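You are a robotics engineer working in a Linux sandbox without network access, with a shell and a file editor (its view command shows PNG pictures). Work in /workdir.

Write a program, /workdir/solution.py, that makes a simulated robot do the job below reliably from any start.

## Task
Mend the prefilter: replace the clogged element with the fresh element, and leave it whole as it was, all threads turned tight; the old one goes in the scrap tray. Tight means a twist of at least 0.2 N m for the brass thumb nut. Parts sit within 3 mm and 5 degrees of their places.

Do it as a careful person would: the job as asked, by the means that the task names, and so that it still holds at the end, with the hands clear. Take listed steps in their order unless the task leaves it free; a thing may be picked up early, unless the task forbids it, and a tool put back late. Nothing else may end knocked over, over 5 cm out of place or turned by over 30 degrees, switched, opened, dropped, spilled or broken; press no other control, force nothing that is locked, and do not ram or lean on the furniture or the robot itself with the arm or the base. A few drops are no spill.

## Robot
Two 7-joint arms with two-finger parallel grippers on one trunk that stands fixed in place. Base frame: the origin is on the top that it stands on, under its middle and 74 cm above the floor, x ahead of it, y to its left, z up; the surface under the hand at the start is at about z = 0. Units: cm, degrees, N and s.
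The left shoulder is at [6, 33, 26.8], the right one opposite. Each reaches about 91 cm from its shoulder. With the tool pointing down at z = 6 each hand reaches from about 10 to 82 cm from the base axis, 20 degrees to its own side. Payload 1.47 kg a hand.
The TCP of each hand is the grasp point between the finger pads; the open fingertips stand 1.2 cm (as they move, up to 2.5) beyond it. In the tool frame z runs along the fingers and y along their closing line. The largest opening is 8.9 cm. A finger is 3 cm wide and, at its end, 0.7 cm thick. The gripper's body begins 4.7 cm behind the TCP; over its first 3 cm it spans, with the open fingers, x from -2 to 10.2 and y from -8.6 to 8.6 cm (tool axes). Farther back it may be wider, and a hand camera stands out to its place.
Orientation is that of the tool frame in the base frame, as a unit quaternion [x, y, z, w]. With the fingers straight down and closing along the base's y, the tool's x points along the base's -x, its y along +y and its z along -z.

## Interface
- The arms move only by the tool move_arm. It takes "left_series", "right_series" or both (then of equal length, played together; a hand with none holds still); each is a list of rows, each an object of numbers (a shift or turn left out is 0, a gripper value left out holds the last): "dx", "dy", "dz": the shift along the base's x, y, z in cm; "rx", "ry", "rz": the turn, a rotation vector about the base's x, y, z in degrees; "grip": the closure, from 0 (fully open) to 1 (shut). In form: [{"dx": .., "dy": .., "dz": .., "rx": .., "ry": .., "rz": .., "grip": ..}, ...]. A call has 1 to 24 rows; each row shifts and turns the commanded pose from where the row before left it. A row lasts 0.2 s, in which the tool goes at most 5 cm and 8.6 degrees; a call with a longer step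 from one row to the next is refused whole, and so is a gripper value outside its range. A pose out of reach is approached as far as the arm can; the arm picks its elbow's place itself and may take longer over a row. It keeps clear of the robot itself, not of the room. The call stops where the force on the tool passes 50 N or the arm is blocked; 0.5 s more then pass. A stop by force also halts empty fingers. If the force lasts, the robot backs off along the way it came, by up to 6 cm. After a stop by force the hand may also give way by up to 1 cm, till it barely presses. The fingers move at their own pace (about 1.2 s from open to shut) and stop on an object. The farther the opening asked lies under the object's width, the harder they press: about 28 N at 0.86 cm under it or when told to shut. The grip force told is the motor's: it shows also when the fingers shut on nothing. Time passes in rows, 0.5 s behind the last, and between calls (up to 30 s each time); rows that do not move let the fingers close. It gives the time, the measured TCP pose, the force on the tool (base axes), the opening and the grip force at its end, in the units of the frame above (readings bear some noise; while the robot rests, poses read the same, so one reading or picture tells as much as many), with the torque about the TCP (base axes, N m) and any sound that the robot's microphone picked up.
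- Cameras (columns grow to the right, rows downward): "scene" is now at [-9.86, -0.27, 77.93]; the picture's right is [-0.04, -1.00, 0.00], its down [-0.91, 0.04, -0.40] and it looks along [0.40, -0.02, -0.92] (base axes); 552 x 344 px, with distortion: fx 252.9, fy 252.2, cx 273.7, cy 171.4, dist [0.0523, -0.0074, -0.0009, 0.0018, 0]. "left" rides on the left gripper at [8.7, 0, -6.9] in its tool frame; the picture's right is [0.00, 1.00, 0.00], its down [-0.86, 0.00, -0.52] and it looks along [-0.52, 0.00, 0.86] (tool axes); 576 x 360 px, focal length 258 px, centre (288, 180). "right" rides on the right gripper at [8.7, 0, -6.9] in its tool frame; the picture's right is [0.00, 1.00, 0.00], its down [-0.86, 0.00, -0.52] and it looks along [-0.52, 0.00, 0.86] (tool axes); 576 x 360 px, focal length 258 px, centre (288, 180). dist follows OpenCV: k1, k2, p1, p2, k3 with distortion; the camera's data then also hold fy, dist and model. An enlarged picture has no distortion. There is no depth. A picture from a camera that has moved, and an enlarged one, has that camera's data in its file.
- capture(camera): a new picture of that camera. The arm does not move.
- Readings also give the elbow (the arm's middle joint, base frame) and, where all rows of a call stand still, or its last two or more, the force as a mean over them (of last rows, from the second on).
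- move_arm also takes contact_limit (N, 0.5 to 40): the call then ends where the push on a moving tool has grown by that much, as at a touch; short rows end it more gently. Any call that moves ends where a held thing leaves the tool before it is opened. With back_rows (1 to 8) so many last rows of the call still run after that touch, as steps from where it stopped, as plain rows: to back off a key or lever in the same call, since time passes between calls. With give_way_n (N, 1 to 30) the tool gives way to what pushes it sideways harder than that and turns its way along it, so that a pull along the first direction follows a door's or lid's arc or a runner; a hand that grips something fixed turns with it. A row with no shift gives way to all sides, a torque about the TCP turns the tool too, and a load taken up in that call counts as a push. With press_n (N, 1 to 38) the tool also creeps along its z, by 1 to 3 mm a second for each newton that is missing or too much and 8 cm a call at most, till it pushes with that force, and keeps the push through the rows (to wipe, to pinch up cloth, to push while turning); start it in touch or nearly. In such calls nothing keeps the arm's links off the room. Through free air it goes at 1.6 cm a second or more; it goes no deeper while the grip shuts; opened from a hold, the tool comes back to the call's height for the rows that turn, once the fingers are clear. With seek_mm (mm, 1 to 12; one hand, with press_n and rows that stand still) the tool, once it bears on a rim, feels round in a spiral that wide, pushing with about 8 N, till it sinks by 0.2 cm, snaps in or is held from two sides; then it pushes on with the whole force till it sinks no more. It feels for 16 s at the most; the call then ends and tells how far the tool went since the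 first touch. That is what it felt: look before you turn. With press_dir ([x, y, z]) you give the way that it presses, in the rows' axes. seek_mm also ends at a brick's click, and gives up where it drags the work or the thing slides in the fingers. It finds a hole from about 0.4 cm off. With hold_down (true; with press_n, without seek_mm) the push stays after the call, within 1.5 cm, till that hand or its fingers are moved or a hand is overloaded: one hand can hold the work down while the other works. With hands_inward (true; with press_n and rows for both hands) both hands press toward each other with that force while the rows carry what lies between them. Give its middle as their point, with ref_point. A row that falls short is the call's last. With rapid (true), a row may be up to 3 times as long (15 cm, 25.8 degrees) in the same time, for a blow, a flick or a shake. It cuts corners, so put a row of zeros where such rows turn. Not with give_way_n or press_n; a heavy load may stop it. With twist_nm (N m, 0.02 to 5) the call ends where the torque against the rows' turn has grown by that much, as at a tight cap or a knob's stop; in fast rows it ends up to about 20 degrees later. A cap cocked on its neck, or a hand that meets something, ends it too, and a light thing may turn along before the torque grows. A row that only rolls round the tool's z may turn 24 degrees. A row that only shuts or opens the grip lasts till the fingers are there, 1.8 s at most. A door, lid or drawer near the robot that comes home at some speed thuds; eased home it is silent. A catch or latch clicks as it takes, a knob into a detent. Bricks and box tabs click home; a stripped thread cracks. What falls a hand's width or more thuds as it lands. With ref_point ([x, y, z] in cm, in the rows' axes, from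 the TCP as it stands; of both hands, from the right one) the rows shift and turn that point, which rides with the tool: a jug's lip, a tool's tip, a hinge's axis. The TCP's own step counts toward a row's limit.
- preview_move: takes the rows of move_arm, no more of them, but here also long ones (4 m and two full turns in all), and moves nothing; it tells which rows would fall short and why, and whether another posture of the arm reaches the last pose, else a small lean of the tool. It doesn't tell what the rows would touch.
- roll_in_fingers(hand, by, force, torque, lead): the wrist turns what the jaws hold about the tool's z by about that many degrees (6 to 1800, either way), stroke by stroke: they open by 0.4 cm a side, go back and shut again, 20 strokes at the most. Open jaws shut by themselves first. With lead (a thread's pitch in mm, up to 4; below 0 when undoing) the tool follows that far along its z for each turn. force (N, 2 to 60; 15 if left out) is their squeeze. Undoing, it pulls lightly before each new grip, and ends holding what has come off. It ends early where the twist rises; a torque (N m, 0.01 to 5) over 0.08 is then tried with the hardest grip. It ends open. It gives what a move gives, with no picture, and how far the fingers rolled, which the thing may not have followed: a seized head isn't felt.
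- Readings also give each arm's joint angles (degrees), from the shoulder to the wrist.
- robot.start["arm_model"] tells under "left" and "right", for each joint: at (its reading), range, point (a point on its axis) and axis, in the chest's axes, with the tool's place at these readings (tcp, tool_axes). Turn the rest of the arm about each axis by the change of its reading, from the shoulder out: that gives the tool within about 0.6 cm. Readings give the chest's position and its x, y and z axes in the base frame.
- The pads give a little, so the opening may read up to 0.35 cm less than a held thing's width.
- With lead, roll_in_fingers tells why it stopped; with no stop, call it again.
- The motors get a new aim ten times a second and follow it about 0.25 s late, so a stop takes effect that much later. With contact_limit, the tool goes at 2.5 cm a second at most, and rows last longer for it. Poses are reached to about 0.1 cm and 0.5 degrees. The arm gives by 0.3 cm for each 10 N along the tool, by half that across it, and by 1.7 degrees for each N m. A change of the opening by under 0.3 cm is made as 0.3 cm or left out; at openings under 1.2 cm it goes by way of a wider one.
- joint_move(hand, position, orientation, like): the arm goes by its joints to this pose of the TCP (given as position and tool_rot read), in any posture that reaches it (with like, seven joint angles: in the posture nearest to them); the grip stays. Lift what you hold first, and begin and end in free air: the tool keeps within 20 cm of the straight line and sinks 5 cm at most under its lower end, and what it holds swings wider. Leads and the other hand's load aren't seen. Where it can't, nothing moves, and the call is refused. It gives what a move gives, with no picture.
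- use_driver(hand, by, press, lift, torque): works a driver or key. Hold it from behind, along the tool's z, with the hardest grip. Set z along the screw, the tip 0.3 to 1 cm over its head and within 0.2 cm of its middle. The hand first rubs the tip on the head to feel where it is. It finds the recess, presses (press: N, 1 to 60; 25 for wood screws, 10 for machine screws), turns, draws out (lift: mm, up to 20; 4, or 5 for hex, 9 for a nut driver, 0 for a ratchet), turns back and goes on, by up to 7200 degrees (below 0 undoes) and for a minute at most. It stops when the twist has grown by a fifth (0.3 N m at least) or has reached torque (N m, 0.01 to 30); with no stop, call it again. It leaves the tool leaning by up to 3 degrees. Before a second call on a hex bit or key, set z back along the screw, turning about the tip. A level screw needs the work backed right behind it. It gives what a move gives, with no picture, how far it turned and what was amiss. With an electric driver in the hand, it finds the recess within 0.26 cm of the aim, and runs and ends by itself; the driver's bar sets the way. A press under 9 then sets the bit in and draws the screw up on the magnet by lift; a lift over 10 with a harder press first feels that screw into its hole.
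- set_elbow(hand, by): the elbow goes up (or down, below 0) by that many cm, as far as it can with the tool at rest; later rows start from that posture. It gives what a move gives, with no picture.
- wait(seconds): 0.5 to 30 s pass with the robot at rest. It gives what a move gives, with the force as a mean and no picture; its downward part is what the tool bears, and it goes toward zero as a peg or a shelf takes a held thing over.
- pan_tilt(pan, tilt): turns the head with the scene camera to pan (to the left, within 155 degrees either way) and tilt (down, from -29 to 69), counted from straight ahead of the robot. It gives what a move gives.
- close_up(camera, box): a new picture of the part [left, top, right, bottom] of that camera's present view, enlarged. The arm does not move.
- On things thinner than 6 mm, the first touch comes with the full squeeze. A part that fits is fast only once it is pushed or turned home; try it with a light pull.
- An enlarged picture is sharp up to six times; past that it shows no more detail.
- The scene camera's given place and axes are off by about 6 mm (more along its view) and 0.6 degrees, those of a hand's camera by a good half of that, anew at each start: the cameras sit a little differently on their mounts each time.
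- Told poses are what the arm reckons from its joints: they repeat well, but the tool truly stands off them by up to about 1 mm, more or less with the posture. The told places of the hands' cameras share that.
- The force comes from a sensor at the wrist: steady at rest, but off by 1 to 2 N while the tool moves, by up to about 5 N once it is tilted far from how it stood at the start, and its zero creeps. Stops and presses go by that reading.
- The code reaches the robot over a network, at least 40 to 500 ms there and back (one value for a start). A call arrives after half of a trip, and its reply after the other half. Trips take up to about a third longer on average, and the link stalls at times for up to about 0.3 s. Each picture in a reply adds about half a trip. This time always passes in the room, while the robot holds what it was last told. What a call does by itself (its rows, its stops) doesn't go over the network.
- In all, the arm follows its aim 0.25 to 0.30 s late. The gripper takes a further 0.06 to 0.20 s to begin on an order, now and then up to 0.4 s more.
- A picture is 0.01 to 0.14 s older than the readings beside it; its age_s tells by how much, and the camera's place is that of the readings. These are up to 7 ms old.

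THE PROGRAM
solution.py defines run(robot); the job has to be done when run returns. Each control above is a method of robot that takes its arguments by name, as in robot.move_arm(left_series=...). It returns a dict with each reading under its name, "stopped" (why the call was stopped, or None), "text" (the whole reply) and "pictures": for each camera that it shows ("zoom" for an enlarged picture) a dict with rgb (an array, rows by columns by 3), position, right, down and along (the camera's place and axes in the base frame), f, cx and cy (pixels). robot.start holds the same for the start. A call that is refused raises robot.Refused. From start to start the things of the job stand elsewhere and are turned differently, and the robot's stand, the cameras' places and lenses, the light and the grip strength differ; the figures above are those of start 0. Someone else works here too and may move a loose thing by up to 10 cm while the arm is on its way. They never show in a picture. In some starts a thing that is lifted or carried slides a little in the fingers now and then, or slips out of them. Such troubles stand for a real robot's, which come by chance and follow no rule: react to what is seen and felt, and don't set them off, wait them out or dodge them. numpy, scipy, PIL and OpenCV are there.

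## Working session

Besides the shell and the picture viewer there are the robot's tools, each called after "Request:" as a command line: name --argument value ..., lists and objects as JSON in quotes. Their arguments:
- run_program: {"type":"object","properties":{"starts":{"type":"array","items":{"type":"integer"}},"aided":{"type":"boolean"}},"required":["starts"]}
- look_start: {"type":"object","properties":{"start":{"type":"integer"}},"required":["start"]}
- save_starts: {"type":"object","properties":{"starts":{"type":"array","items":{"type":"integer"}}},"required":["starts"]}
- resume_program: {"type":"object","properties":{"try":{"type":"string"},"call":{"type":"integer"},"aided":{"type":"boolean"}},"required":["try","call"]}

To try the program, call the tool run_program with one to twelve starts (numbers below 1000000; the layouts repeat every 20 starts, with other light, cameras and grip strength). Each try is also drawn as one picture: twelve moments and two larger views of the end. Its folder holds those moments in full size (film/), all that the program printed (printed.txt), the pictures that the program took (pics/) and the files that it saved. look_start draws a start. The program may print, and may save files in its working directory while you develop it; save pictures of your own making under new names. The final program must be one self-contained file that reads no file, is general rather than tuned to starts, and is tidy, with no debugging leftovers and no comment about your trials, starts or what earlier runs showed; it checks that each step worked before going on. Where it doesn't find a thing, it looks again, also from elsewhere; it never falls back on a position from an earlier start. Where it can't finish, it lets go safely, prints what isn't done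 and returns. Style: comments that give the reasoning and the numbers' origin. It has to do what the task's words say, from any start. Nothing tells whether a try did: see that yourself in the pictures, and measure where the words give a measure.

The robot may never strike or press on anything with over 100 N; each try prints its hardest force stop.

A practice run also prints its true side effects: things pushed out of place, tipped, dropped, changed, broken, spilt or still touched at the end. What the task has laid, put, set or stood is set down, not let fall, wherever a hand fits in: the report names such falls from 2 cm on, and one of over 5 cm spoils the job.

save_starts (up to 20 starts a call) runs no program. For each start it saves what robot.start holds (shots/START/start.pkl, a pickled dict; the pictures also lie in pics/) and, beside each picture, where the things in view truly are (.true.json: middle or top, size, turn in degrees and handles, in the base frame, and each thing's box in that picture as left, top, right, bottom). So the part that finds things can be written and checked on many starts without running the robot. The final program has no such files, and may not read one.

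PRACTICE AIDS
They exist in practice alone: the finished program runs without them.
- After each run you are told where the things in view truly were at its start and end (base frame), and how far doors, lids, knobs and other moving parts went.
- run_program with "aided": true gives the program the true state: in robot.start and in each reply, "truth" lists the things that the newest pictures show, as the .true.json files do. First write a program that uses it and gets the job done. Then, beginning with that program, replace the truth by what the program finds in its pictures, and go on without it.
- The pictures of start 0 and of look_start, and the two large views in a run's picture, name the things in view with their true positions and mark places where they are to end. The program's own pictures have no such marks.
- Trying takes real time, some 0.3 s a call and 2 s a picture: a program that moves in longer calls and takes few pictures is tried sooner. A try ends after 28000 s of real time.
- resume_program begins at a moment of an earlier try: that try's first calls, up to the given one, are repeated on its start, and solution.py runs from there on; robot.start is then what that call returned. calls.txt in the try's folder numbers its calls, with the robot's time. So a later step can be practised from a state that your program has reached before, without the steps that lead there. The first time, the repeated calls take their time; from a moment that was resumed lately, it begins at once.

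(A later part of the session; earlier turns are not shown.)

```bash
cd /workdir && ls && cat build.sh && wc -l dev/*.py && cat dev/a_head.py
```

```text
__pycache__
build.sh
dev
ds.pkl
ds.py
e1.py
ed.py
ev.pkl
ev.py
ev2.py
fl.sh
lg.sh
mont.py
off.py
old
ortho.py
pics
runs
shots
show.py
sm.py
solution.py
start0
t1.py
t10.py
t11.py
t12.py
t13.py
t14.py
t15.py
t16.py
t17.py
t18.py
t19.py
t2.py
t20.py
t3.py
t4.py
t5.py
t6.py
t7.py
t8.py
t9.py
tab.py
#!/bin/sh
cat dev/a_head.py dev/b_arm.py dev/c_see.py dev/d_table.py dev/e_job.py $1 dev/z_debug.py > solution.py; python3 -m py_compile solution.py
   192 dev/a_head.py
   221 dev/b_arm.py
   364 dev/c_see.py
   144 dev/d_table.py
   798 dev/e_job.py
    24 dev/inj.py
    24 dev/inj2.py
    38 dev/inj3.py
    16 dev/p1.py
    64 dev/p2.py
    21 dev/p3.py
    18 dev/p4.py
    14 dev/p5.py
    63 dev/z_debug.py
  2001 total
"""Replace the prefilter's clogged element with the fresh one.

Both thumb nuts come off, then the cover, then the clogged element, which goes into the scrap tray; the
fresh element, the cover and the nuts go on in the opposite order. Every place is measured with the cameras.
A part that was moved or has slipped away is searched for, stood up again if it fell over, and the step is
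repeated. The right hand does the work; the left one only fetches what has rolled out of the right one's reach.

Units are cm, degrees, N and N m, in the base frame. The hand's attitude is given as `phi`, the bearing of
its camera side (the fingers close across it), and `lean`, its turn about the closing line (camera side up).
"""
import contextlib
import copy
import functools
import itertools
import math
from typing import NamedTuple

import cv2
import numpy as np
from scipy.optimize import least_squares
from scipy.spatial import ConvexHull
from scipy.spatial.transform import Rotation

# ---------------------------------------------------------------- the robot's and the parts' dimensions

OPEN = 8.88                 # the opening that the open fingers read
FINGER_TIP = 2.45           # how far nearly shut fingertips stand beyond the TCP
FINGER_HALF_WIDTH = 1.5
CAMERA = (8.7, 0.0, -6.9)   # in the tool frame
SHOULDER = {"left": np.array([6.0, 33.0]), "right": np.array([6.0, -33.0])}
SHOULDER_HEIGHT = 26.8
UPPER_ARM, FOREARM = 29.77, 35.2
ELBOW_BULGE = 10.0          # how far the elbow's housing stands out from its joint
WRIST_BACK = 24.7           # the wrist's bend lies this far behind the TCP
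WRIST_OFFSET = 7.6          # and this far beside the tool's axis
WRIST_RANGE = 105.0         # rolled farther from outward than this, the arm starts to swing its elbow
FAR_LEAN = 20.0             # leaning farther, the wrist nears its dead centre, where rows swing the elbow about
STROKE = 161.0              # one swing of the wrist on a nut: seven rows of 23 degrees (24 are allowed)

STUD_SPAN = 9.6
STUD_TOP = 12.8
PITCH = 0.1
HOLE_RADIUS = 0.34          # between that of the nut's bore and that of the cover's holes
SOCKET_FLOOR = 4.0          # the element and the cover's bowl both stand on it
BAR_TOP = 11.4              # the top of the fitted cover, where the nuts sit
NUT_TOP = 13.2
CRUISE = 17.3               # at this height of the TCP the fingertips pass 1.6 cm over the nuts
HIGH = 30.0                 # and at this one they pass over the leaflet
TRAY_HALF = np.array([6.5, 5.0])
TRAY_RIM = 2.2
TRAY_FLOOR = 0.4
LEAFLET_HALF = np.array([21.0, 9.65])   # the foot of the leaflet's stand
LEAFLET_TOP = 26.5
LEAFLET_LEAN = 15.3                     # the board rises from the foot's front edge, and ends this far back


class Trouble(Exception):
    """A step did not go as planned, and can be tried again."""


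class OutOfReach(Trouble):
    """The arm cannot get to a place; nothing has moved."""


class Lost(Trouble):
    """A thing was searched for everywhere, in vain."""


def wrap(angle):
    return (angle + 180.0) % 360.0 - 180.0


def unit(angle):
    return np.array([math.cos(math.radians(angle)), math.sin(math.radians(angle))])


def axes(angle):
    """The level directions along and across a bearing, as rows."""
    return np.array([unit(angle), unit(angle + 90)])


def bearing(vector):
    return math.degrees(math.atan2(vector[1], vector[0]))


def apart(a, b):
    return math.hypot(a[0] - b[0], a[1] - b[1])


def at(xy, z):
    return np.array([xy[0], xy[1], z], float)


def cheapest(options):
    """The items of (cost, item) pairs, by rising cost."""
    return [item for _, item in sorted(options, key=lambda option: option[0])]


def frame(pose):
    """The axes of a thing whose pose is (x, y, z of its middle, bearing of its tilt, tilt, roll)."""
    return Rotation.from_euler("zyz", pose[:2:-1], degrees=True).as_matrix()


class Part(NamedTuple):
    """A round piece of a thing between two heights on its axis; `half_length` draws it out along y."""
    radius: float
    low: float
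    high: float
    colour: str
    soft: bool = False
    half_length: float = 0.0

    def rim(self, z, step):
        """Rows of point and tangent round the piece at the height z."""
        turn = np.linspace(0, 2 * np.pi, 2 * max(4, round(np.pi * self.radius / step)), endpoint=False) + 0.01
        x, y = np.cos(turn), np.sin(turn)
        rows = [np.c_[self.radius * x, self.radius * y + self.half_length * np.sign(y), z + 0 * x, -y, x, 0 * x]]
        rows += [[(side * self.radius, along, z, 0, 1, 0)] for side in (-1, 1)
                 for along in np.arange(step / 2 - self.half_length, self.half_length, step)]
        return np.vstack(rows)

    def holds(self, points):
        across = np.hypot(points[..., 0], np.maximum(abs(points[..., 1]) - self.half_length, 0))
        return (across < self.radius - 0.03) & (points[..., 2] > self.low - 1e-3) & (points[..., 2] < self.high + 1e-3)


class Kind:
    """A kind of loose thing: its shape, how it can come to rest, and where it is gripped."""

    def __init__(self, parts, holes, rests, leans, perches, above, waist, step, chance=0.5):
        self.parts = parts
        self.rests = rests          # the tilts at which it rests on a flat top
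        self.leans = leans          # and those at which it can lean on a rim
        self.perches = perches      # where it can land on the filter: level, distance from the middle, tilts
        self.above = above          # the TCP's height over its top in the grip from above
        self.waist = waist          # where on its axis it is gripped when it has fallen over
        self.step = step            # the spacing of the points on its edges
        self.chance = chance        # the best score that other things reach when they are taken for it
        self.head, self.body = parts[-1], max(parts, key=lambda p: p.high - p.low)
        self.height, self.round = self.head.high, not self.head.half_length
        self.size = max(math.hypot(p.radius + p.half_length, self.height / 2) for p in parts)
        rims = {(p.radius, z): p.rim(z, step) for p in parts for z in (p.low, p.high)}
        bores = [Part(HOLE_RADIUS, z, z, "").rim(z, step) + [0, y, 0, 0, 0, 0] for y, z in holes]
        self.rims = np.vstack([*rims.values(), *bores])
        self.hulls = {p: np.vstack([p.rim(p.low, step), p.rim(p.high, step)])[:, :3] for p in parts}
        self.hull = np.vstack(list(self.hulls.values()))

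    def level(self, tilt):
        """The height of its middle over its lowest point."""
        return -self.placed(self.hull, [0, 0, 0, 0, tilt, 0])[:, 2].min()

    def nearest_rest(self, tilt):
        return min(self.rests, key=lambda rest: abs(rest - tilt))

    def placed(self, points, pose):
        return (np.asarray(points) - [0, 0, self.height / 2]) @ frame(pose).T + pose[:3]

    def contours(self, pose, eye):
        """Points on the edges that can be seen from `eye`, and the points 1 mm farther along them."""
        eye = (eye - pose[:3]) @ frame(pose) + [0, 0, self.height / 2]
        rows, away = [self.rims], math.hypot(eye[0], eye[1])
        for part, side in itertools.product(self.parts, (-1, 1)):
            if away > part.radius and not part.half_length:
                flank = part.radius * unit(bearing(eye) + side * math.degrees(math.acos(part.radius / away)))
                rows += [[(*flank, z, 0, 0, 1)] for z in np.arange(part.low + 0.15, part.high, self.step)]
        rows = np.vstack(rows)
        rays = eye - rows[:, :3]
        rays /= np.linalg.norm(rays, axis=1, keepdims=True)
        probes = rows[:, None, :3] + rays[:, None] * np.geomspace(0.12, 7.0, 12)[:, None]
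        rows = rows[~np.any([p.holds(probes).any(1) for p in self.parts if p.colour != "clear"], 0)]
        return self.placed(rows[:, :3], pose), self.placed(rows[:, :3] + 0.1 * rows[:, 3:], pose)


def element(colour):
    """A pleated cylinder with a blue foot ring. The pads take its upper 2.7 cm, well over the socket."""
    parts = [Part(1.6, 0.0, 0.6, "blue"), Part(1.6, 0.6, 4.6, colour, True), Part(1.58, 4.6, 5.0, colour, True)]
    return Kind(parts, [], [0, 90, 180], [40, 140], [(SOCKET_FLOOR, 3.0, [0, 90, 180])], above=-0.3, waist=2.8, step=0.45)


FRESH, CLOGGED = element("pale"), element("yellow")
# A knurled disc on a neck; it also rests at 50 degrees, on the edges of both. Gripped 0.95 cm over its
# top, the fingertips cover the disc and stay 0.3 cm over what the neck stands on.
NUT = Kind([Part(0.7, 0.0, 0.7, "yellow"), Part(1.29, 0.7, 1.8, "yellow")], [(0, 0.0), (0, 1.8)],
           [0, 50, 90, 180], [140], [(BAR_TOP - 1.0, 6.0, [0, 50, 90, 180])], above=0.95, waist=1.25, step=0.3)
# A clear bowl under a flange and a bar with two holes; it also rests at 130 degrees, on the edges of these two.
# Gripped by the bar, the fingertips end at the flange; gripped low on the bowl, the fingers stay clear of the bar.
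COVER = Kind([Part(2.4, 0.0, 6.0, "clear"), Part(2.4, 6.0, 6.3, "pale"), Part(1.4, 6.3, 7.4, "pale", False, 5.0)],
             [(y, z) for y in (-STUD_SPAN / 2, STUD_SPAN / 2) for z in (6.3, 7.4)],
             [0, 90, 130, 180], [50], [(SOCKET_FLOOR, 1.5, [0, 20]), (SOCKET_FLOOR + 2.5, 1.5, [0])],
             above=1.3, waist=2.6, step=0.7, chance=0.37)
```

```bash
cd /workdir && cat dev/b_arm.py
```

```text
# ---------------------------------------------------------------- the arm

def attitude(phi, lean=0.0):
    return Rotation.from_euler("yz", [180.0 + lean, phi - 180.0], degrees=True)


def closure(opening):
    return float(np.clip(1.0 - opening / OPEN, 0.0, 1.0))


def as_row(shift, turn=Rotation.identity()):
    values = [*shift, *turn.as_rotvec(degrees=True)]
    return dict(zip(("dx", "dy", "dz", "rx", "ry", "rz"), map(float, values)))


class Aim(NamedTuple):
    """A pose of the hand."""
    pos: np.ndarray
    phi: float
    lean: float = 0.0

    rot = property(lambda self: attitude(self.phi, self.lean))

    def at_height(self, z):
        return self._replace(pos=at(self.pos, z))

    def backed(self, distance):
        return self._replace(pos=self.carry([0, 0, -distance]))

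    def toward(self, other, share):
        return Aim(*(a + share * (b - a) for a, b in zip(self, other)))

    def carry(self, points):
        """Points of the tool frame, in the base frame."""
        return self.pos + self.rot.apply(points)

    def local(self, points):
        return self.rot.inv().apply(points - self.pos)


class Hand:
    """One arm. Rows are steps from the commanded pose, so that pose is tracked in `aim` and `aim_rot`."""

    def __init__(self, robot, side, wall_gaps):
        self.robot, self.side, self.wall_gaps, self.now = robot, side, wall_gaps, robot.start
        self.aim, self.aim_rot = self.pos, self.rot
        self.held = None    # the width of what it carries

    def read(self, key):
        return np.array(self.now[f"{self.side}_{key}"], float)

    pos = property(lambda self: self.read("position"))
    rot = property(lambda self: Rotation.from_quat(self.read("tool_rot")))
    force = property(lambda self: self.read("wrist_force"))
    width = property(lambda self: float(self.read("gripper_width")))
    joints = property(lambda self: self.read("joint angles"))
    elbow_gap = property(lambda self: self.wall_gaps(self.read("elbow")))

    def outward(self, xy):
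        return bearing(np.asarray(xy)[:2] - SHOULDER[self.side])

    def roll_to(self, angle, xy):
        """This bearing as a `phi` that the wrist reaches without winding up: within half a turn of outward."""
        return self.outward(xy) + wrap(angle - self.outward(xy))

    def cramped(self, aim):
        """Whether the elbow would come near a wall.

        It leans back as the hand comes in. And as the arm folds up fully, to a span of 14 cm from shoulder to
        wrist, it swings out sideways; a lean lowers the wrist and calls for more margin against that.
        """
        wrist, shoulder = aim.carry([0, 0, -WRIST_BACK]), SHOULDER[self.side]
        out, up = apart(wrist, shoulder) - WRIST_OFFSET, max(wrist[2] - SHOULDER_HEIGHT, 0.0)
        span = math.hypot(out, up)
        corner = math.acos(np.clip((UPPER_ARM ** 2 + span ** 2 - FOREARM ** 2) / (2 * UPPER_ARM * span), -1, 1))
        elbow = shoulder + UPPER_ARM * math.sin(math.atan2(out, up) - corner) * unit(self.outward(wrist))
        return span < 15.5 + 0.13 * max(aim.lean, 0) or self.wall_gaps(elbow) < ELBOW_BULGE + 1.0

    def awkward(self, xy, slack):
        """By how much a place is too near or too far for an upright grip, behind the head's mast, or by the other arm."""
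        shoulder = SHOULDER[self.side]
        radius, to_mast = apart(xy, shoulder), np.linalg.norm(np.linspace(shoulder, xy[:2], 30), axis=1).min()
        return max(0.0, max(24.0 - radius, radius - 68.0, 10.0 - to_mast, 20.0 - apart(xy, shoulder * [1, -1])) - slack)

    @property
    def pose(self):
        camera_side, closing = self.aim_rot.as_matrix().T[:2]
        lean = math.degrees(math.asin(np.clip(camera_side[2], -1, 1)))
        return Aim(self.aim.copy(), self.roll_to(bearing(closing) + 90.0, self.aim), lean)

    def call(self, name, **args):
        try:
            self.now = getattr(self.robot, name)(**args)
        finally:
            self.resync()
        if self.held and self.width < self.held - 0.3:
            self.held = None
            raise Trouble("it slipped out of the fingers")

    def resync(self):
        """Keep the tracked pose within what the arm's accuracy and its give under force explain."""
        give = 0.08 + 0.035 * np.linalg.norm(self.force) * (not self.now.get("stopped"))
        self.aim = np.clip(self.aim, self.pos - give, self.pos + give)
        off = (self.aim_rot * self.rot.inv()).as_rotvec(degrees=True)
        off = np.where(abs(off) > 1.0, 0.0, np.clip(off, -0.4, 0.4))
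        self.aim_rot = Rotation.from_rotvec(off, degrees=True) * self.rot

    def play(self, rows, **options):
        """Run any number of rows; gives the reason if they were stopped."""
        for first in range(0, len(rows), 24):
            part = rows[first:first + 24]
            for row in part:
                self.aim = self.aim + [row.get(k, 0.0) for k in ("dx", "dy", "dz")]
                turn = [row.get(k, 0.0) for k in ("rx", "ry", "rz")]
                self.aim_rot = Rotation.from_rotvec(turn, degrees=True) * self.aim_rot
            self.call("move_arm", **{f"{self.side}_series": part}, **options)
            if self.now["stopped"]:
                break
        return self.now["stopped"]

    def rows(self, way, step, turn):
        rows, start, last = [], self.pose, self.aim_rot
        for goal in way:
            shift, swing = goal.pos - start.pos, math.hypot(goal.phi - start.phi, goal.lean - start.lean)
            count = max(1, math.ceil(np.linalg.norm(shift) / step), math.ceil(swing / turn))
            for k in range(1, count + 1):
                rot = start.toward(goal, k / count).rot
                rows.append(as_row(shift / count, rot * last.inv()))
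                last = rot
            start = goal
        return rows

    def reaches(self, way):
        rows = self.rows(way, 10.0, 25.0)
        return len(rows) <= 24 and "every row is in reach" in self.robot.preview_move(
            **{f"{self.side}_series": rows})["text"]

    def head_for(self, goal, opening=None):
        """Go straight toward a pose through free air, as far as the arm can; gives the reason if it was stopped.

        A row can swing the elbow by 1 cm, so the calls get shorter as it nears a wall, and it is raised there.
        """
        rows = self.rows([goal], 3.0, 7.5)
        if opening is not None:
            rows[0]["grip"] = closure(opening)
        elif np.linalg.norm(goal.pos - self.aim) < 0.1 and (goal.rot * self.aim_rot.inv()).magnitude() < 0.01:
            return None
        while rows:
            before = self.elbow_gap
            count = int(np.clip(before - ELBOW_BULGE - 2, 2, 24))
            stopped, rows = self.play(rows[:count]), rows[count:]
            if self.elbow_gap < min(ELBOW_BULGE + 7, before - 0.5):
                self.raise_elbow()
            if stopped or self.elbow_gap < min(ELBOW_BULGE, before - 0.1):
                return stopped or "the elbow is too near the wall"
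        return None

    def move(self, goal, opening=None):
        stopped = self.head_for(goal, opening)
        if stopped or np.linalg.norm(self.pos - goal.pos) > 0.6:
            raise Trouble(stopped or "a pose is out of reach")

    def raise_elbow(self):
        self.call("set_elbow", hand=self.side, by=10)

    def feel(self, pos, limit, step=0.4):
        """Go straight toward pos, `step` in 0.2 s, till the push has grown by `limit`; tells if it has."""
        shift = pos - self.aim
        count = max(1, math.ceil(np.linalg.norm(shift) / step))
        return bool(self.play([as_row(shift / count)] * count, contact_limit=limit))

    def settle(self, goal):
        """Trim the pose by its readings: a plain move is only good to 0.1 cm and 0.5 degrees."""
        for _ in range(4):
            shift, turn = goal.pos - self.pos, goal.rot * self.rot.inv()
            if apart(goal.pos, self.pos) < 0.035 and math.degrees(turn.magnitude()) < 0.3:
                return
            self.play([as_row(shift, turn)])

    def grip(self, opening):
        self.held = None
        self.play([{"grip": closure(opening)}])

    def upright(self, aim):
        """The pose at which a far lean begins and ends: high up, and well within reach."""
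        shoulder = SHOULDER[self.side]
        return Aim(at(shoulder + np.clip(apart(aim.pos, shoulder), 34.0, 60.0) * unit(self.outward(aim.pos)), HIGH), aim.phi)

    def posture(self, aim, *onward):
        """The joint angles for a pose with the elbow up, if the arm can go on smoothly through the other poses.

        They are solved on the arm's model, and kept 10 degrees short of the joints' stops.
        """
        model = {key: np.array(value) for key, value in self.robot.start["arm_model"][self.side].items()}
        limits, mirror, outward = (model["range"] + [10, -10]).T, -1 if self.side == "left" else 1, self.outward(aim.pos)

        def misfit(joints, goal):
            pos, rot = model["tcp"], Rotation.from_matrix(model["tool_axes"].T)
            turns = Rotation.from_rotvec(model["axis"] * (joints - model["at"])[:, None], degrees=True)
            for point, turn in zip(model["point"][::-1], turns[::-1]):
                pos, rot = point + turn.apply(pos - point), turn * rot
            return np.r_[pos + [0, 0, SHOULDER_HEIGHT] - goal.pos, 20 * (rot * goal.rot.inv()).as_rotvec(), joints[2]]

        path = [np.clip([mirror * outward, 10, 0, 110, 0, 60, mirror * wrap(outward - aim.phi)], *limits)]
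        for goal in (aim, *onward):
            fit = least_squares(misfit, path[-1], bounds=limits, args=(goal,), max_nfev=40)
            if fit.cost > 0.01 or (goal is not aim and abs(fit.x - path[-1]).max() > 30):
                return None
            path.append(fit.x)
        return path[1].tolist()

    def repose(self, aim):
        """Go by the joints to a high pose, with the elbow up."""
        joints = self.posture(aim)
        if not joints:
            raise OutOfReach("the arm has no good posture there")
        self.aim, self.aim_rot = aim.pos, aim.rot
        self.call("joint_move", hand=self.side, position=aim.pos.tolist(),
                  orientation=aim.rot.as_quat().tolist(), like=joints)
        LOG("repose", aim, np.array(joints).round(), self.joints.round(), self.read("elbow").round())
```

```bash
cd /workdir && cat dev/c_see.py
```

```text
# ---------------------------------------------------------------- seeing

class View:
    """One picture with the camera that took it. What it shows on the `screens` (flat quadrangles) is ignored."""

    def __init__(self, picture, screens):
        self.rgb, self.screens = np.asarray(picture["rgb"], np.float32), screens
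        self.origin = np.array(picture["position"], float)
        self.axes = np.array([picture[k] for k in ("right", "down", "along")], float)
        self.focus = np.array([picture["f"], picture.get("fy") or picture["f"]])
        self.centre = np.array([picture["cx"], picture["cy"]])
        self.dist = picture.get("dist")
        # The green table is the reference for all colours, which takes the camera's cast out.
        green, blue = tints(self.rgb[::4, ::4])
        table = green > 0.1
        self.table_tints = (np.median(green[table]), np.median(blue[table])) if table.mean() > 0.1 else (0.22, -0.11)

    def placed(self, origin, axes):
        view = copy.copy(self)
        view.origin, view.axes = origin, axes
        return view

    def pixels(self, points):
        local = (np.asarray(points, float) - self.origin) @ self.axes.T
        depth = np.maximum(local[..., 2], 1e-3)
        x, y = local[..., 0] / depth, local[..., 1] / depth
        if self.dist is not None:
            k1, k2, p1, p2, k3 = self.dist
            r2 = np.minimum(x * x + y * y, 3.0)
            gain = 1 + r2 * (k1 + r2 * (k2 + r2 * k3))
            x, y = (x * gain + 2 * p1 * x * y + p2 * (r2 + 2 * x * x),
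                    y * gain + 2 * p2 * x * y + p1 * (r2 + 2 * y * y))
        return np.stack([x, y], -1) * self.focus + self.centre

    def shows(self, points):
        uv = self.pixels(points)
        seen = ((uv >= 0) & (uv <= np.array(self.rgb.shape[1::-1]) - 1)).all(-1)
        for corners in self.screens:    # for a point high over the table they are mere background
            rays = corners - self.origin
            sides = np.sign((points - self.origin) @ np.cross(rays, np.roll(rays, 1, 0)).T)
            seen &= (abs(sides.sum(-1)) < 4) | (points[..., 2] > 3.0)
        return seen

    def colours(self, points):
        uv = self.pixels(points).astype(np.float32)
        return cv2.remap(self.rgb, uv[..., 0], uv[..., 1], cv2.INTER_LINEAR, borderMode=cv2.BORDER_REPLICATE)

    def plan(self, xy, z, half, cell):
        """A square grid of points at the height z, and the colours seen there."""
        steps = np.arange(-half, half + cell / 2, cell)
        x, y = np.meshgrid(xy[0] + steps, xy[1] + steps, indexing="ij")
        points = np.stack([x, y, np.full_like(x, z)], -1)
        return points, self.colours(points)

    def cast(self, points, z):
        """Where the lines of sight through these points meet the level z."""
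        ray = np.asarray(points, float) - self.origin
        return (self.origin + ray * (z - self.origin[2]) / ray[..., 2:])[..., :2]


def circle(xy, z, radii, count):
    """Points on concentric level circles, as an array of angles by radii by 3."""
    turn = np.linspace(0, 2 * np.pi, count, endpoint=False)[:, None]
    radii = np.atleast_1d(radii)[None]
    x, y = xy[0] + radii * np.cos(turn), xy[1] + radii * np.sin(turn)
    return np.stack([x, y, np.full_like(x, z)], -1)


def tints(colours):
    """Green over red and blue over green, as logarithms: they hardly change with the light."""
    log = np.log(np.asarray(colours) + 8.0)
    return log[..., 1] - log[..., 0], log[..., 2] - log[..., 1]


def colour_maps(colours, table_tints):
    """How surely each cell has each of the parts' colours, from 0 to 1.

    Against the table's tints, white and bare metal lie near (-0.25, 0), brass and the clogged element near
    (-0.45, -0.7), the blue ring near (0.1, 0.5), the red tray near (-1.1, 0) and the table seen through the
    clear bowl near (-0.15, 0); the limits lie between them.
    """
    def beyond(value, blur):
        return np.clip(0.5 + value / blur, 0, 1).astype(np.float32)

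    green, blue = (tint - table for tint, table in zip(tints(colours), table_tints))
    glare = beyond(colours[..., :2].min(-1) - 235, 20)  # a highlight washes out any colour
    plain = beyond(green + 0.6, 0.2) * beyond(blue + 0.3, 0.15)
    return {"yellow": np.maximum(beyond(-0.25 - blue, 0.15) * beyond(green + 0.9, 0.2), glare),
            "pale": np.maximum(beyond(-0.12 - green, 0.1) * plain, glare),
            "clear": np.maximum(beyond(-0.07 - green, 0.08) * plain, glare),
            "blue": beyond(blue - 0.2, 0.15)}


class Plan:
    """A picture redrawn as seen from above at one height, to match edges and colours on."""

    def __init__(self, view, xy, z, half, cell):
        self.view, self.z, self.cell, self.facings = view, z, cell, {}
        self.points, colours = view.plan(xy, z, half, cell)
        seen = view.shows(self.points)
        gx, gy = np.gradient(cv2.GaussianBlur(np.log(colours + 20.0), (0, 0), 0.9), axis=(0, 1))
        self.moments = np.dstack([(a * b).sum(-1) * seen for a, b in ((gx, gx), (gy, gy), (gx, gy))])
        self.maps = {name: share * seen for name, share in colour_maps(colours, view.table_tints).items()}

    def cells(self, xy):
        """Plan points as (column, row), the order in which OpenCV takes them."""
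        return ((xy - self.points[0, 0, :2]) / self.cell)[..., ::-1].astype(np.float32)

    @staticmethod
    def clarity(moments, normal):
        """How clear an edge with this normal is: one half at a change of 4 % a cell, none if 34 degrees askew."""
        xx, yy, cross = np.moveaxis(moments, -1, 0)
        c, s = np.float32(np.cos(np.radians(normal))), np.float32(np.sin(np.radians(normal)))
        across = xx * c * c + yy * s * s + 2 * cross * c * s
        edge = np.maximum(np.sqrt(np.maximum(across, 0)) - 1.5 * np.sqrt(np.maximum(xx + yy - across, 0)), 0)
        return edge / (edge + 0.04)

    def votes(self, points, normals, weights, reach):
        """The weighted clarity of an outline for each shift of up to `reach` cells."""
        size = 2 * reach + 1
        votes = np.zeros((size, size), np.float32)
        for cell, normal, weight in zip(self.cells(points).tolist(), normals, weights):
            normal = 5 * round(normal / 5) % 180
            if normal not in self.facings:
                self.facings[normal] = self.clarity(self.moments, normal)
            votes += np.float32(weight) * cv2.getRectSubPix(self.facings[normal], (size, size), cell)
        return votes

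    def outline(self, kind, pose):
        """A thing's edges as points, normals and weights. Ten dummy points favour poses that explain more."""
        here, ahead = (self.view.cast(p, self.z) for p in kind.contours(pose, self.view.origin))
        lengths = 10 * np.linalg.norm(ahead - here, axis=1)
        return here, np.degrees(np.arctan2(*(ahead - here).T[::-1])) + 90, lengths / (lengths.sum() + 10)

    def stencils(self, kind, pose):
        """Weights for each colour's map: for it inside the thing's silhouette, against it in a band around."""
        labels = np.zeros(self.points.shape[:2], np.uint8)
        hulls = [(kind.placed(hull, pose), k + 1) for k, hull in enumerate(kind.hulls.values())]
        for hull, label in sorted(hulls, key=lambda h: -np.linalg.norm(h[0].mean(0) - self.view.origin)):
            corners = np.int32(8 * self.cells(self.view.cast(hull, self.z)))
            cv2.fillConvexPoly(labels, cv2.convexHull(corners), label, shift=3)
        band = (cv2.dilate(labels, cv2.getStructuringElement(cv2.MORPH_ELLIPSE, (7, 7))) > 0) & (labels == 0)
        stencils = {}
        for k, part in enumerate(kind.parts):   # the thin ring counts threefold: only it tells an element's ends apart
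            stencils[part.colour] = stencils.get(part.colour, 0) + (labels == k + 1) * (1 + 2.0 * (part.colour == "blue"))
        area = max(sum(s.sum() for s in stencils.values()), 1)
        return {colour: np.float32(s / area - 0.5 * band / max(band.sum(), 1)) for colour, s in stencils.items()}

    def score(self, kind, pose):
        """How much better than by chance a thing in this pose explains the picture: half by edges, half by colours."""
        points, normals, weights = self.outline(kind, pose)
        moments = cv2.remap(self.moments, self.cells(points)[None], None, cv2.INTER_LINEAR)[0]
        fill = sum((self.maps[colour] * s).sum() for colour, s in self.stencils(kind, pose).items())
        return float(self.clarity(moments, normals) @ weights + fill) / 2 - kind.chance

    def sweep(self, kind, pose, half):
        """The best score of this pose when shifted by up to `half`, and the pose so shifted."""
        n = round(half / self.cell)
        votes = self.votes(*self.outline(kind, pose), n)
        for colour, stencil in self.stencils(kind, pose).items():
            votes += cv2.matchTemplate(self.maps[colour], stencil[n:-n, n:-n], cv2.TM_CCORR)
        best = np.unravel_index(votes.argmax(), votes.shape)
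        return float(votes[best]) / 2 - kind.chance, pose + np.r_[(np.array(best) - n) * self.cell, 0, 0, 0, 0]


def guess_poses(view, kind, xy, half, floor, tilts):
    """Scored poses of a thing that rests on this level within `half` of xy, the best first."""
    # The outline changes with the direction of view, so it is drawn anew for tiles some 25 degrees wide.
    count = math.ceil(half / (0.22 * (view.origin[2] - floor)))
    tile, found = half / count, []
    for shift, tilt in itertools.product(itertools.product(range(1 - count, count, 2), repeat=2), tilts):
        middle, z = np.asarray(xy)[:2] + tile * np.array(shift), floor + kind.level(tilt)
        plan = Plan(view, middle, z, tile + 1.4 * kind.size, kind.step / 3)
        if plan.maps[kind.head.colour].sum() * plan.cell ** 2 < 2.0:  # less than half a nut's face
            continue
        turns = 360 if tilt % 180 else 1 if kind.round else 180
        tried = [plan.sweep(kind, np.array([*middle, z, angle, tilt, 0.0]), tile)
                 for angle in np.arange(0, turns, min(15, 35 / kind.size))]  # the far end moves 0.6 cm a step
        kept = []
        for score, pose in sorted(tried, key=lambda t: -t[0]):
            if all(apart(pose, other) > 1.5 or abs(wrap(pose[3] - other[3])) > 40 for _, other in kept):
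                kept.append((score, pose))
        found += kept[:3]
    return sorted(found, key=lambda f: -f[0])


def refine_pose(views, kind, pose, doubt):
    """Fit a guess from the first view to all views, which tell its height. Gives its score less `doubt`, and it."""
    plans = [Plan(view, pose, pose[2], 3.0 + 1.4 * kind.size, kind.step / 3) for view in views]

    def score(p):  # a thing is more likely to rest as it does on a flat top
        return np.mean([plan.score(kind, p) for plan in plans]) - doubt(kind, p) - 0.001 * abs(p[4] - kind.nearest_rest(p[4]))

    sight = np.r_[(views[0].origin - pose[:3]) / (views[0].origin[2] - pose[2]), 0, 0, 0]
    pose = max((pose + rise * sight for rise in np.arange(-0.25, 2.6, 0.25)), key=score)
    best, turn = score(pose), math.degrees(1 / kind.size)
    moves = [sight, *np.diag([1, 1, 1, turn, turn, turn])[:6 if pose[4] % 180 and not kind.round else 5]]
    for step in (0.3, 0.15, 0.07):
        for _ in range(6):
            before = best
            for move, sign in itertools.product(moves, (step, -step)):
                trial = score(pose + sign * move)
                if trial > best + 1e-4:
                    best, pose = trial, pose + sign * move
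            if best == before:
                break
    return best, pose


class Disc(NamedTuple):
    xy: np.ndarray
    score: float
    yellow: bool


def fit_disc(view, xy, z, radius):
    """Refine a disc on its rim; gives its middle, its radius and the share of the rim that agrees."""
    xy, size = np.array(xy, float), radius
    for window in (0.18, 0.08):
        points = circle(xy, z, size * (1 + np.linspace(-window, window, 41)), 90)
        colours = cv2.GaussianBlur(view.colours(points), (0, 0), sigmaX=0.2 / window, sigmaY=0.6)
        slope = np.linalg.norm(np.gradient(colours, axis=1), axis=-1)
        # The innermost strong edge on each spoke is the face's rim; those farther out belong to the flank.
        crest = (slope[:, 1:-1] >= slope[:, :-2]) & (slope[:, 1:-1] > slope[:, 2:])
        crest &= slope[:, 1:-1] > 0.45 * slope.max(1, keepdims=True)
        index = crest.argmax(1) + 1
        good = crest.any(1) & (slope[np.arange(90), index] > 6 * window)
        if good.sum() < 20:
            return xy, size, 0.0
        rim = points[np.arange(90), index, :2][good]
        fit = least_squares(lambda p: np.linalg.norm(rim - p[:2], axis=1) - p[2], [*xy, size],
                            loss="cauchy", f_scale=0.015 * radius)
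        xy, size = fit.x[:2], fit.x[2]
    return xy, size, float((abs(fit.fun) < 0.035 * radius).sum() / 90)


def find_discs(view, xy, half, z, radius, share=0.62, tolerance=0.12):
    """Level discs of this radius and height within `half` of xy, of whose rim `share` is seen; clearest first."""
    xy, cell = np.asarray(xy)[:2], radius / 10
    reach, normals = round(half / cell), range(0, 360, 10)
    plan = Plan(view, xy, z, (reach + 13) * cell, cell)
    votes = plan.votes(np.array([xy + radius * unit(a) for a in normals]), normals, [1 / 36] * 36, reach)
    peaks = np.argwhere((votes > share) & (votes >= cv2.dilate(votes, np.ones((7, 7)))))
    discs = []
    for peak in sorted(peaks, key=lambda p: -votes[tuple(p)])[:8]:
        middle, size, seen = fit_disc(view, xy + (peak - reach) * cell, z, radius)
        face = np.median(view.colours(circle(middle, z, [0.5 * size, 0.7 * size], 24)).reshape(-1, 3), 0)
        if seen >= 0.8 * share and abs(size / radius - 1) < tolerance and all(apart(middle, d.xy) > radius for d in discs):
            discs.append(Disc(middle, float(votes[tuple(peak)]) * seen, bool(tints(face)[1] < -0.35)))
    return sorted(discs, key=lambda d: -d.score)


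def find_nut_pairs(view, xy, half):
    """Pairs of brass discs at the height and the spacing of the fitted nuts."""
    nuts = [disc.xy for disc in find_discs(view, xy, half, NUT_TOP, NUT.head.radius) if disc.yellow]
    return [sorted(pair, key=sum) for pair in itertools.combinations(nuts, 2) if abs(apart(*pair) - STUD_SPAN) < 0.6]


def find_tray(view, xy, half):
    """Middle and bearing of the red patch, if it has the whole tray's size."""
    points, colours = view.plan(xy, TRAY_RIM - 0.2, half, 0.2)
    green, blue = tints(cv2.GaussianBlur(colours, (0, 0), 1.0))
    red = ((green < -0.5) & (blue > -0.4) & view.shows(points)).astype(np.uint8)
    count, labels = cv2.connectedComponents(red)
    for label in range(1, count):
        middle, size, angle = cv2.minAreaRect(points[labels == label][:, :2].astype(np.float32))
        if np.allclose(sorted(size, reverse=True), 2 * TRAY_HALF, atol=1.5):
            return np.array(middle), angle + 90 * (size[1] > size[0])
    return None


def on_leaflet(stands, across, up):
    """Points of the leaflet's board for stands at (x, y, bearing); -1 and 1 are the board's edges."""
    turn = np.exp(1j * np.radians(stands[..., 2:]))
    plan = turn * (across * LEAFLET_HALF[0] + 1j * ((up + 1) / 2 * LEAFLET_LEAN - LEAFLET_HALF[1]))
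    return np.stack(np.broadcast_arrays(stands[..., :1] + plan.real, stands[..., 1:2] + plan.imag,
                                        (up + 1) / 2 * LEAFLET_TOP), -1)


def find_leaflet(view, xy, edge_gaps):
    """The stand on the table whose board is brightest against its surroundings, by a coarse and a fine search."""
    along, edge, best = np.tile(np.linspace(-0.9, 0.9, 7), 2), np.repeat([-1, 1], 7), np.array([*xy, 0.0])
    for half, step, margin in ((60.0, 2.0, 0.1), (3.0, 0.3, 0.04)):     # 3 degrees move its ends by 1 cm
        steps = np.arange(-half, half, step)
        stands = best + np.array(list(itertools.product(steps, steps, 3 * steps)))
        stands, scores = stands[edge_gaps(on_leaflet(stands, np.array([-1, 1]), -1)).min(1) > -6.0], []
        for batch in np.array_split(stands, len(stands) // 5000 + 1):
            inside, outside = (on_leaflet(batch, np.r_[along, size * edge], np.r_[size * edge, along])
                               for size in (1 - margin, 1 + margin))
            contrast = np.log((view.colours(inside)[..., 0] + 20) / (view.colours(outside)[..., 0] + 20))
            scores += list((np.clip(contrast, -0.4, 0.4) * view.shows(outside)).mean(1))
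        best = stands[np.argmax(scores)]
    return best


class Camera:
    def __init__(self, robot, name, screens):
        self.robot, self.name, self.screens = robot, name, screens

    def whole(self):
        return View(self.robot.capture(camera=self.name)["pictures"][self.name], self.screens)

    def part(self, wide, point, reach):
        """A picture of `reach` cm round a point, enlarged by no more than the six times that stay sharp."""
        height, width = wide.rgb.shape[:2]
        half = max(wide.focus[1] * reach / max((point - wide.origin) @ wide.axes[2], 1.0), height / 11.5)
        if half >= height / 2:
            return self.whole()
        half = np.array([half * width / height, half])
        middle = np.clip(wide.pixels(point), half, [width, height] - half)
        box = [int(round(v)) for v in (*(middle - half), *(middle + half))]
        return View(self.robot.close_up(camera=self.name, box=box)["pictures"]["zoom"], self.screens)


class HeadCamera(Camera):
    """The scene camera. `shift` is how far it is off its given place."""

    def __init__(self, robot, screens):
        super().__init__(robot, "scene", screens)
        self.shift, self.wide = np.zeros(3), None

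    def look(self, point=None, reach=None):
        if point is None:
            view = self.wide = self.whole()
        else:
            view = self.part(self.wide, point, reach)
        return view.placed(view.origin + self.shift, view.axes)


class HandCamera(Camera):
    """A hand's camera. `mount` is its shift and turn from the seat that it is told to have."""

    def __init__(self, robot, hand, screens):
        super().__init__(robot, hand.side, screens)
        self.hand, self.lens, back = hand, View(robot.start["pictures"][hand.side], screens), hand.rot.inv()
        self.seat, self.mount = (back.apply(self.lens.origin - hand.pos), back.apply(self.lens.axes)), np.zeros(6)

    def pose(self, pos, rot, mount):
        return (pos + rot.apply(self.seat[0] + mount[:3]),
                (rot * Rotation.from_rotvec(mount[3:], degrees=True)).apply(self.seat[1]))

    def look(self, point, reach):
        pose = self.pose(self.hand.pos, self.hand.rot, self.mount)
        return self.part(self.lens.placed(*pose), point, reach).placed(*pose)

    def calibrate(self, sightings, studs):
        """Fit the mount and both studs to sightings of the nuts; gives the studs and the median miss.

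        A mounting error turns with the wrist and the studs do not, so sightings at different rolls part them.
        """
        def misses(p):
            for index, pos, rot, ray in sightings:
                origin, axes = self.pose(pos, rot, p[4:])
                line = ray @ axes
                yield (origin + line * (NUT_TOP - origin[2]) / line[2])[:2] - p[2 * index:2 * index + 2]

        def misfit(p):  # the mount is off by some 0.4 cm and degrees; arcsinh softens a bad sighting
            return np.concatenate([p[4:] / 0.4, *(3 * np.arcsinh(miss / 0.06) for miss in misses(p))])

        fit = least_squares(misfit, np.r_[studs[0], studs[1], self.mount]).x
        self.mount = fit[4:]
        return [fit[:2], fit[2:4]], float(np.median([np.linalg.norm(miss) for miss in misses(fit)]))
```

```bash
cd /workdir && cat dev/d_table.py dev/z_debug.py
```

```text
# ---------------------------------------------------------------- what stands where

class Block(NamedTuple):
    """An upright prism with a rounded rectangle for its plan."""
    xy: np.ndarray
    top: float
    radius: float = 0.0
    half: tuple = (0.0, 0.0)
    angle: float = 0.0

    def gap(self, points):
        """The gap to each point, below 0 inside. Height counts double, since it is known better."""
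        over = abs((points[..., :2] - self.xy) @ axes(self.angle).T) - self.half
        beside = np.linalg.norm(np.maximum(over, 0), axis=-1) + np.minimum(over.max(-1), 0) - self.radius
        return np.maximum(beside, 2 * (points[..., 2] - self.top))


@functools.cache
def hand_shape(opening, lean=0.0):
    """Points on the hand's outside in the tool frame: fingers, knuckles, body, wrist and camera."""
    half = opening / 2
    cuts = np.array([(-20.0, 4.5, 4.5), (-7.7, 3.8, 4.5), (-4.7, 2.0, max(half + 4.2, 6.5)), (-3.2, 1.8, half + 4.0),
                     (-1.5, 1.5, half + 2.6), (0.5, 1.3, half + 1.0), (FINGER_TIP, 1.3, half + 0.8)])  # z, x, y
    square = [(x, y) for x in (-1, 0, 1) for y in np.linspace(-1, 1, 9) if x or abs(y) == 1]
    points = [(x * np.interp(z, cuts[:, 0], cuts[:, 1]), y * np.interp(z, cuts[:, 0], cuts[:, 2]), z)
              for z in (*cuts[:, 0], 1.5, -0.5, -2.4, -4.0, -5.7, -6.7, -10.0, -13.0, -16.0) for x, y in square]
    camera = [(x, y, -4.7) for x in np.linspace(3.0, 10.2, 6) for y in np.linspace(-2.5, 2.5, 5)]
    wrist = 6.0 if lean < 30 else WRIST_OFFSET + 4.5    # in a far lean its bend may hang low on any side
    points += [(*wrist * unit(turn), -WRIST_BACK) for turn in range(0, 360, 15)]
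    return np.array([*points, *camera, (11.0, -2.5, -8.5), (11.0, 2.5, -8.5)])


class Thing:
    """A loose part. Its `place` is "home" on the filter, "aside" on the table, "tray", or "astray"."""

    def __init__(self, name, kind, place):
        self.name, self.kind, self.place, self.pose = name, kind, place, None
        self.misses = []    # the grips that have failed on it since it was last held

    xy = property(lambda self: self.pose[:2])
    upright = property(lambda self: abs(self.pose[4]) < 33)

    def stand(self, xy, floor, angle=0.0, tilt=0):
        self.pose = np.array([*xy[:2], floor + self.kind.level(tilt), angle, tilt, 0.0])

    def point(self, height):
        """The point of its axis at this height over its foot."""
        return self.kind.placed([0, 0, height], self.pose)

    def hull(self):
        return self.kind.placed(self.kind.hull, self.pose)

    def blocks(self):
        for part, hull in self.kind.hulls.items():
            points, plan = self.kind.placed(hull, self.pose), axes(self.pose[3])
            low, high = (f(points[:, :2] @ plan.T, axis=0) for f in (np.min, np.max))
            radius = part.radius * (self.pose[4] % 180 == 0)
            half = np.maximum((high - low) / 2 - radius, 0)
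            yield Block((low + high) / 2 @ plan, points[:, 2].max(), radius, half, self.pose[3])


class Table:
    """What stands on the table, to keep the hand and its load clear of it."""

    MIDDLE = np.array([28.0, 6.0])      # of the space between the arms that both reach well

    def __init__(self):
        self.blocks = {"mast": [Block(np.zeros(2), 80.0, 1.5, (2.5, 2.0)), Block(np.zeros(2), 3.0, 5.5)],
                       "shoulders": [Block(xy, 40.0, 8.5) for xy in SHOULDER.values()]}
        self.edges, self.screens = np.array([[1.0, 0.0, -1000.0]]), []     # none are known yet

    def note(self, thing):
        self.blocks[thing.name] = list(thing.blocks())

    def note_filter(self, studs):
        """The plate with the socket and the studs; the pipe fittings may be on either of its long sides."""
        centre, axis = np.mean(studs, 0), bearing(studs[1] - studs[0])
        self.blocks["filter"] = [Block(centre, 1.0, 0.0, (7.7, 4.2), axis), Block(centre, 4.5, 3.2),
                                 Block(centre, 3.3, 1.0, (1.2, 4.6), axis)]
        self.blocks["studs"] = [Block(stud, STUD_TOP, 0.5) for stud in studs]

    def note_tray(self, middle, angle):
        walls = [Block(middle + side * TRAY_HALF * across @ axes(angle), TRAY_RIM, 0.2, TRAY_HALF * across[::-1], angle)
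                 for side in (-1, 1) for across in np.eye(2)]
        self.blocks.update({"tray": [Block(middle, TRAY_FLOOR, 0.0, TRAY_HALF, angle)], "tray walls": walls})

    def chart(self, view):
        """Note the table's edges and the leaflet's stand, as a flight of steps, from the head's view."""
        self.screens.clear()
        points, colours = view.plan(self.MIDDLE, 0.0, 64.0, 0.5)
        top = (tints(cv2.GaussianBlur(colours, (0, 0), 0.8))[0] > view.table_tints[0] - 0.15) & view.shows(points)
        labels = cv2.connectedComponents(cv2.morphologyEx(np.uint8(top), cv2.MORPH_OPEN, np.ones((5, 5))))[1]
        self.edges = ConvexHull(points[labels == np.bincount(labels[labels > 0]).argmax()][:, :2]).equations
        stand = find_leaflet(view, self.MIDDLE, self.edge_gaps)
        xy, angle, corners = stand[:2], stand[2], np.array([(-1, -1), (1, -1), (1, 1), (-1, 1)])
        self.blocks["leaflet"] = [Block(xy + inset * unit(angle + 90), LEAFLET_TOP * (k + 1) / 8, 0.5,
                                        LEAFLET_HALF - [0, inset], angle)
                                  for k, inset in enumerate(np.arange(8) * LEAFLET_LEAN / 16)]
        # Its print shows the very parts that are looked for, so the board and its foot are screened off.
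        self.screens += [on_leaflet(stand, *(1.03 * corners.T)),
                         np.c_[xy + corners * (LEAFLET_HALF + 0.5) @ axes(angle), np.zeros(4)]]
        LOG("leaflet", stand)

    def edge_gaps(self, points, facing=-1.0):
        """The gap to the table's edges, or to those that face ahead by that much. They are seen to about 1.5 cm."""
        edges = self.edges[self.edges[:, 0] >= facing]
        return -(points[..., :2] @ edges[:, :2].T + edges[:, 2]).max(-1) - 1.5

    def wall_gaps(self, points):
        """Walls stand behind the table's far edges."""
        return self.edge_gaps(points, 0.3)

    def gaps(self, points, but=()):
        """The gap from each point to anything but the things named."""
        gaps = [block.gap(points) for name, blocks in self.blocks.items() if name not in but for block in blocks]
        return np.min(gaps if "walls" in but else [*gaps, self.wall_gaps(points)], 0)

    def room(self, points, but=()):
        return float(self.gaps(points, but).min())

    def doubt(self, kind, pose):
        """What a match loses where a thing cannot rest: 0.1 for each cm that it floats, sinks in or is off the table."""
        hull = kind.placed(kind.hull, pose)
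        floor, room = hull[:, 2].min(), self.room(hull, ("walls",))
        # The table's level is exact, whereas the blocks are up to 1 cm too big.
        return 0.1 * max(0.0, min(floor - 0.2, room - 0.6), -floor - 0.2, -room - 1.0, -self.edge_gaps(hull).min() - 3.0)

    def free_spots(self, thing, avoid, awkward):
        """Places to put a thing aside, each with a cost: best are near ones with room round them, in easy reach."""
        grid = self.MIDDLE + np.array(list(itertools.product(np.arange(-30, 30, 1.5), repeat=2)))
        radius = max(part.radius + 0.7 * part.half_length for part in thing.kind.parts)
        gap, edge = self.gaps(np.c_[grid, np.zeros(len(grid))]) - radius, self.edge_gaps(grid)
        way, right = (np.linalg.norm(grid - xy, axis=1) for xy in (thing.xy, SHOULDER["right"]))
        unease = np.maximum(right - 62, 0) + np.maximum(15 - edge, 0) + sum(
            np.maximum(least - np.linalg.norm(grid - xy, axis=1), 0)
            for xy, least in [(SHOULDER["left"], 24), ((0, 0), 21), (SHOULDER["right"], 32), *avoid])
        costs, spots = 0.1 * way - 0.4 * np.minimum(gap, 5.5) + 0.3 * unease, []
        for k in np.argsort(costs):
            if (len(spots) < 60 and gap[k] > 1.5 and edge[k] > 6 and not awkward(grid[k], -2.0)
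                    and all(apart(grid[k], xy) > 2.5 for _, xy in spots)):
                spots.append((costs[k], grid[k]))
        return spots



# ======== development only ========
import pickle
np.set_printoptions(suppress=True, precision=2, linewidth=220)
_LOG, _DATA, _STATE = [], [], {"calls": 0, "truth": [], "time": 0}
def _fmt(a):
    if isinstance(a, (float, np.floating)): return f"{a:.2f}"
    if isinstance(a, np.ndarray): return "[" + " ".join(_fmt(float(x)) for x in a.ravel()) + "]"
    if isinstance(a, (list, tuple)): return "(" + " ".join(_fmt(x) for x in a) + ")"
    return str(a)[:600]
def LOG(*a):
    _LOG.append(f"{_STATE['calls']:4d} {_STATE['time']:6.1f} " + " ".join(_fmt(x) for x in a))
def MARK(t):
    LOG("DONE", t); i = globals().get("_INJ", {}); i["step"] = 0; i["n"] = i.get("n", 0) + 1
def TRUTH(thing, xy):
    c = [t for t in _STATE["truth"] if thing.name.split()[-1 if thing.kind is NUT else 0] in t["name"] and "centre" in t]
    if not c: return "TRUE none"
    t = min(c, key=lambda t: apart(t["centre"], xy)); return ("TRUE", t["centre"], t["yaw"], t["tilt"])
def _keep(f):
    def g(self, *a, **k):
        v = f(self, *a, **k)
        jpg = cv2.imencode(".jpg", np.uint8(v.rgb)[..., ::-1], [cv2.IMWRITE_JPEG_QUALITY, 96, cv2.IMWRITE_JPEG_SAMPLING_FACTOR, cv2.IMWRITE_JPEG_SAMPLING_FACTOR_444])[1]
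        _DATA.append((_STATE["calls"], dict(rgb=jpg, position=v.origin, right=v.axes[0], down=v.axes[1], along=v.axes[2], f=v.focus[0], fy=v.focus[1], cx=v.centre[0], cy=v.centre[1], dist=v.dist), _STATE["truth"]))
        return v
    return g
HandCamera.look, HeadCamera.look = _keep(HandCamera.look), _keep(HeadCamera.look)
class _Spy:
    def __init__(self, robot): self._r, self.start, self.Refused = robot, robot.start, robot.Refused
    def __getattr__(self, name):
        def f(**k):
            _STATE["calls"] += 1
            r = getattr(self._r, name)(**k)
            _STATE["time"] = r.get("time", _STATE["time"])
            if name in ("capture", "close_up"):
                _STATE["truth"] = r.get("truth", [])
            elif name == "preview_move":
                if "every row is in reach" not in r["text"]: LOG("   ? preview", r["text"].replace("\n", " ")[:200])
            else:
                e = [l for l in r["text"].split("\n") if not l.startswith(("left", "right_", "right joints", "chest", "head", "time")) or "out of reach" in l]
                e = [l for l in e if "as was asked" not in l and "amount asked" not in l and not (name == "set_elbow") and "as at a touch" not in l and "stops so far" not in l and "hardest press" not in l]
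                el = r.get("right_elbow")
                if el is not None and _STATE.get("table") and _STATE["table"].wall_gaps(np.array(el)) < 11.5: LOG("   ! elbow     gap", _STATE["table"].wall_gaps(np.array(el)))
                if el is not None and el[2] < 40: LOG("   ! elbow low", el, r.get("right_joint angles"))
                if e: LOG("   !", name, " | ".join(l[:130] for l in e))
            return r
        return f
_run = run
_ti = Table.__init__
def _ti2(self): _ti(self); _STATE["table"] = self
Table.__init__ = _ti2
_print = print
def print(t):
    if not t.startswith('Setback'): _print(t[:110])
def run(robot):
    import traceback
    spy = _STATE["robot"] = _Spy(robot)
    try:
        _run(spy)
    except Exception:
        LOG(traceback.format_exc()[-900:].replace("\n", " / ")); print(traceback.format_exc()[-500:])
    open("log.txt", "w").write("\n".join(_LOG) + "\n")
    pickle.dump(_DATA, open("data.pkl", "wb"))
```

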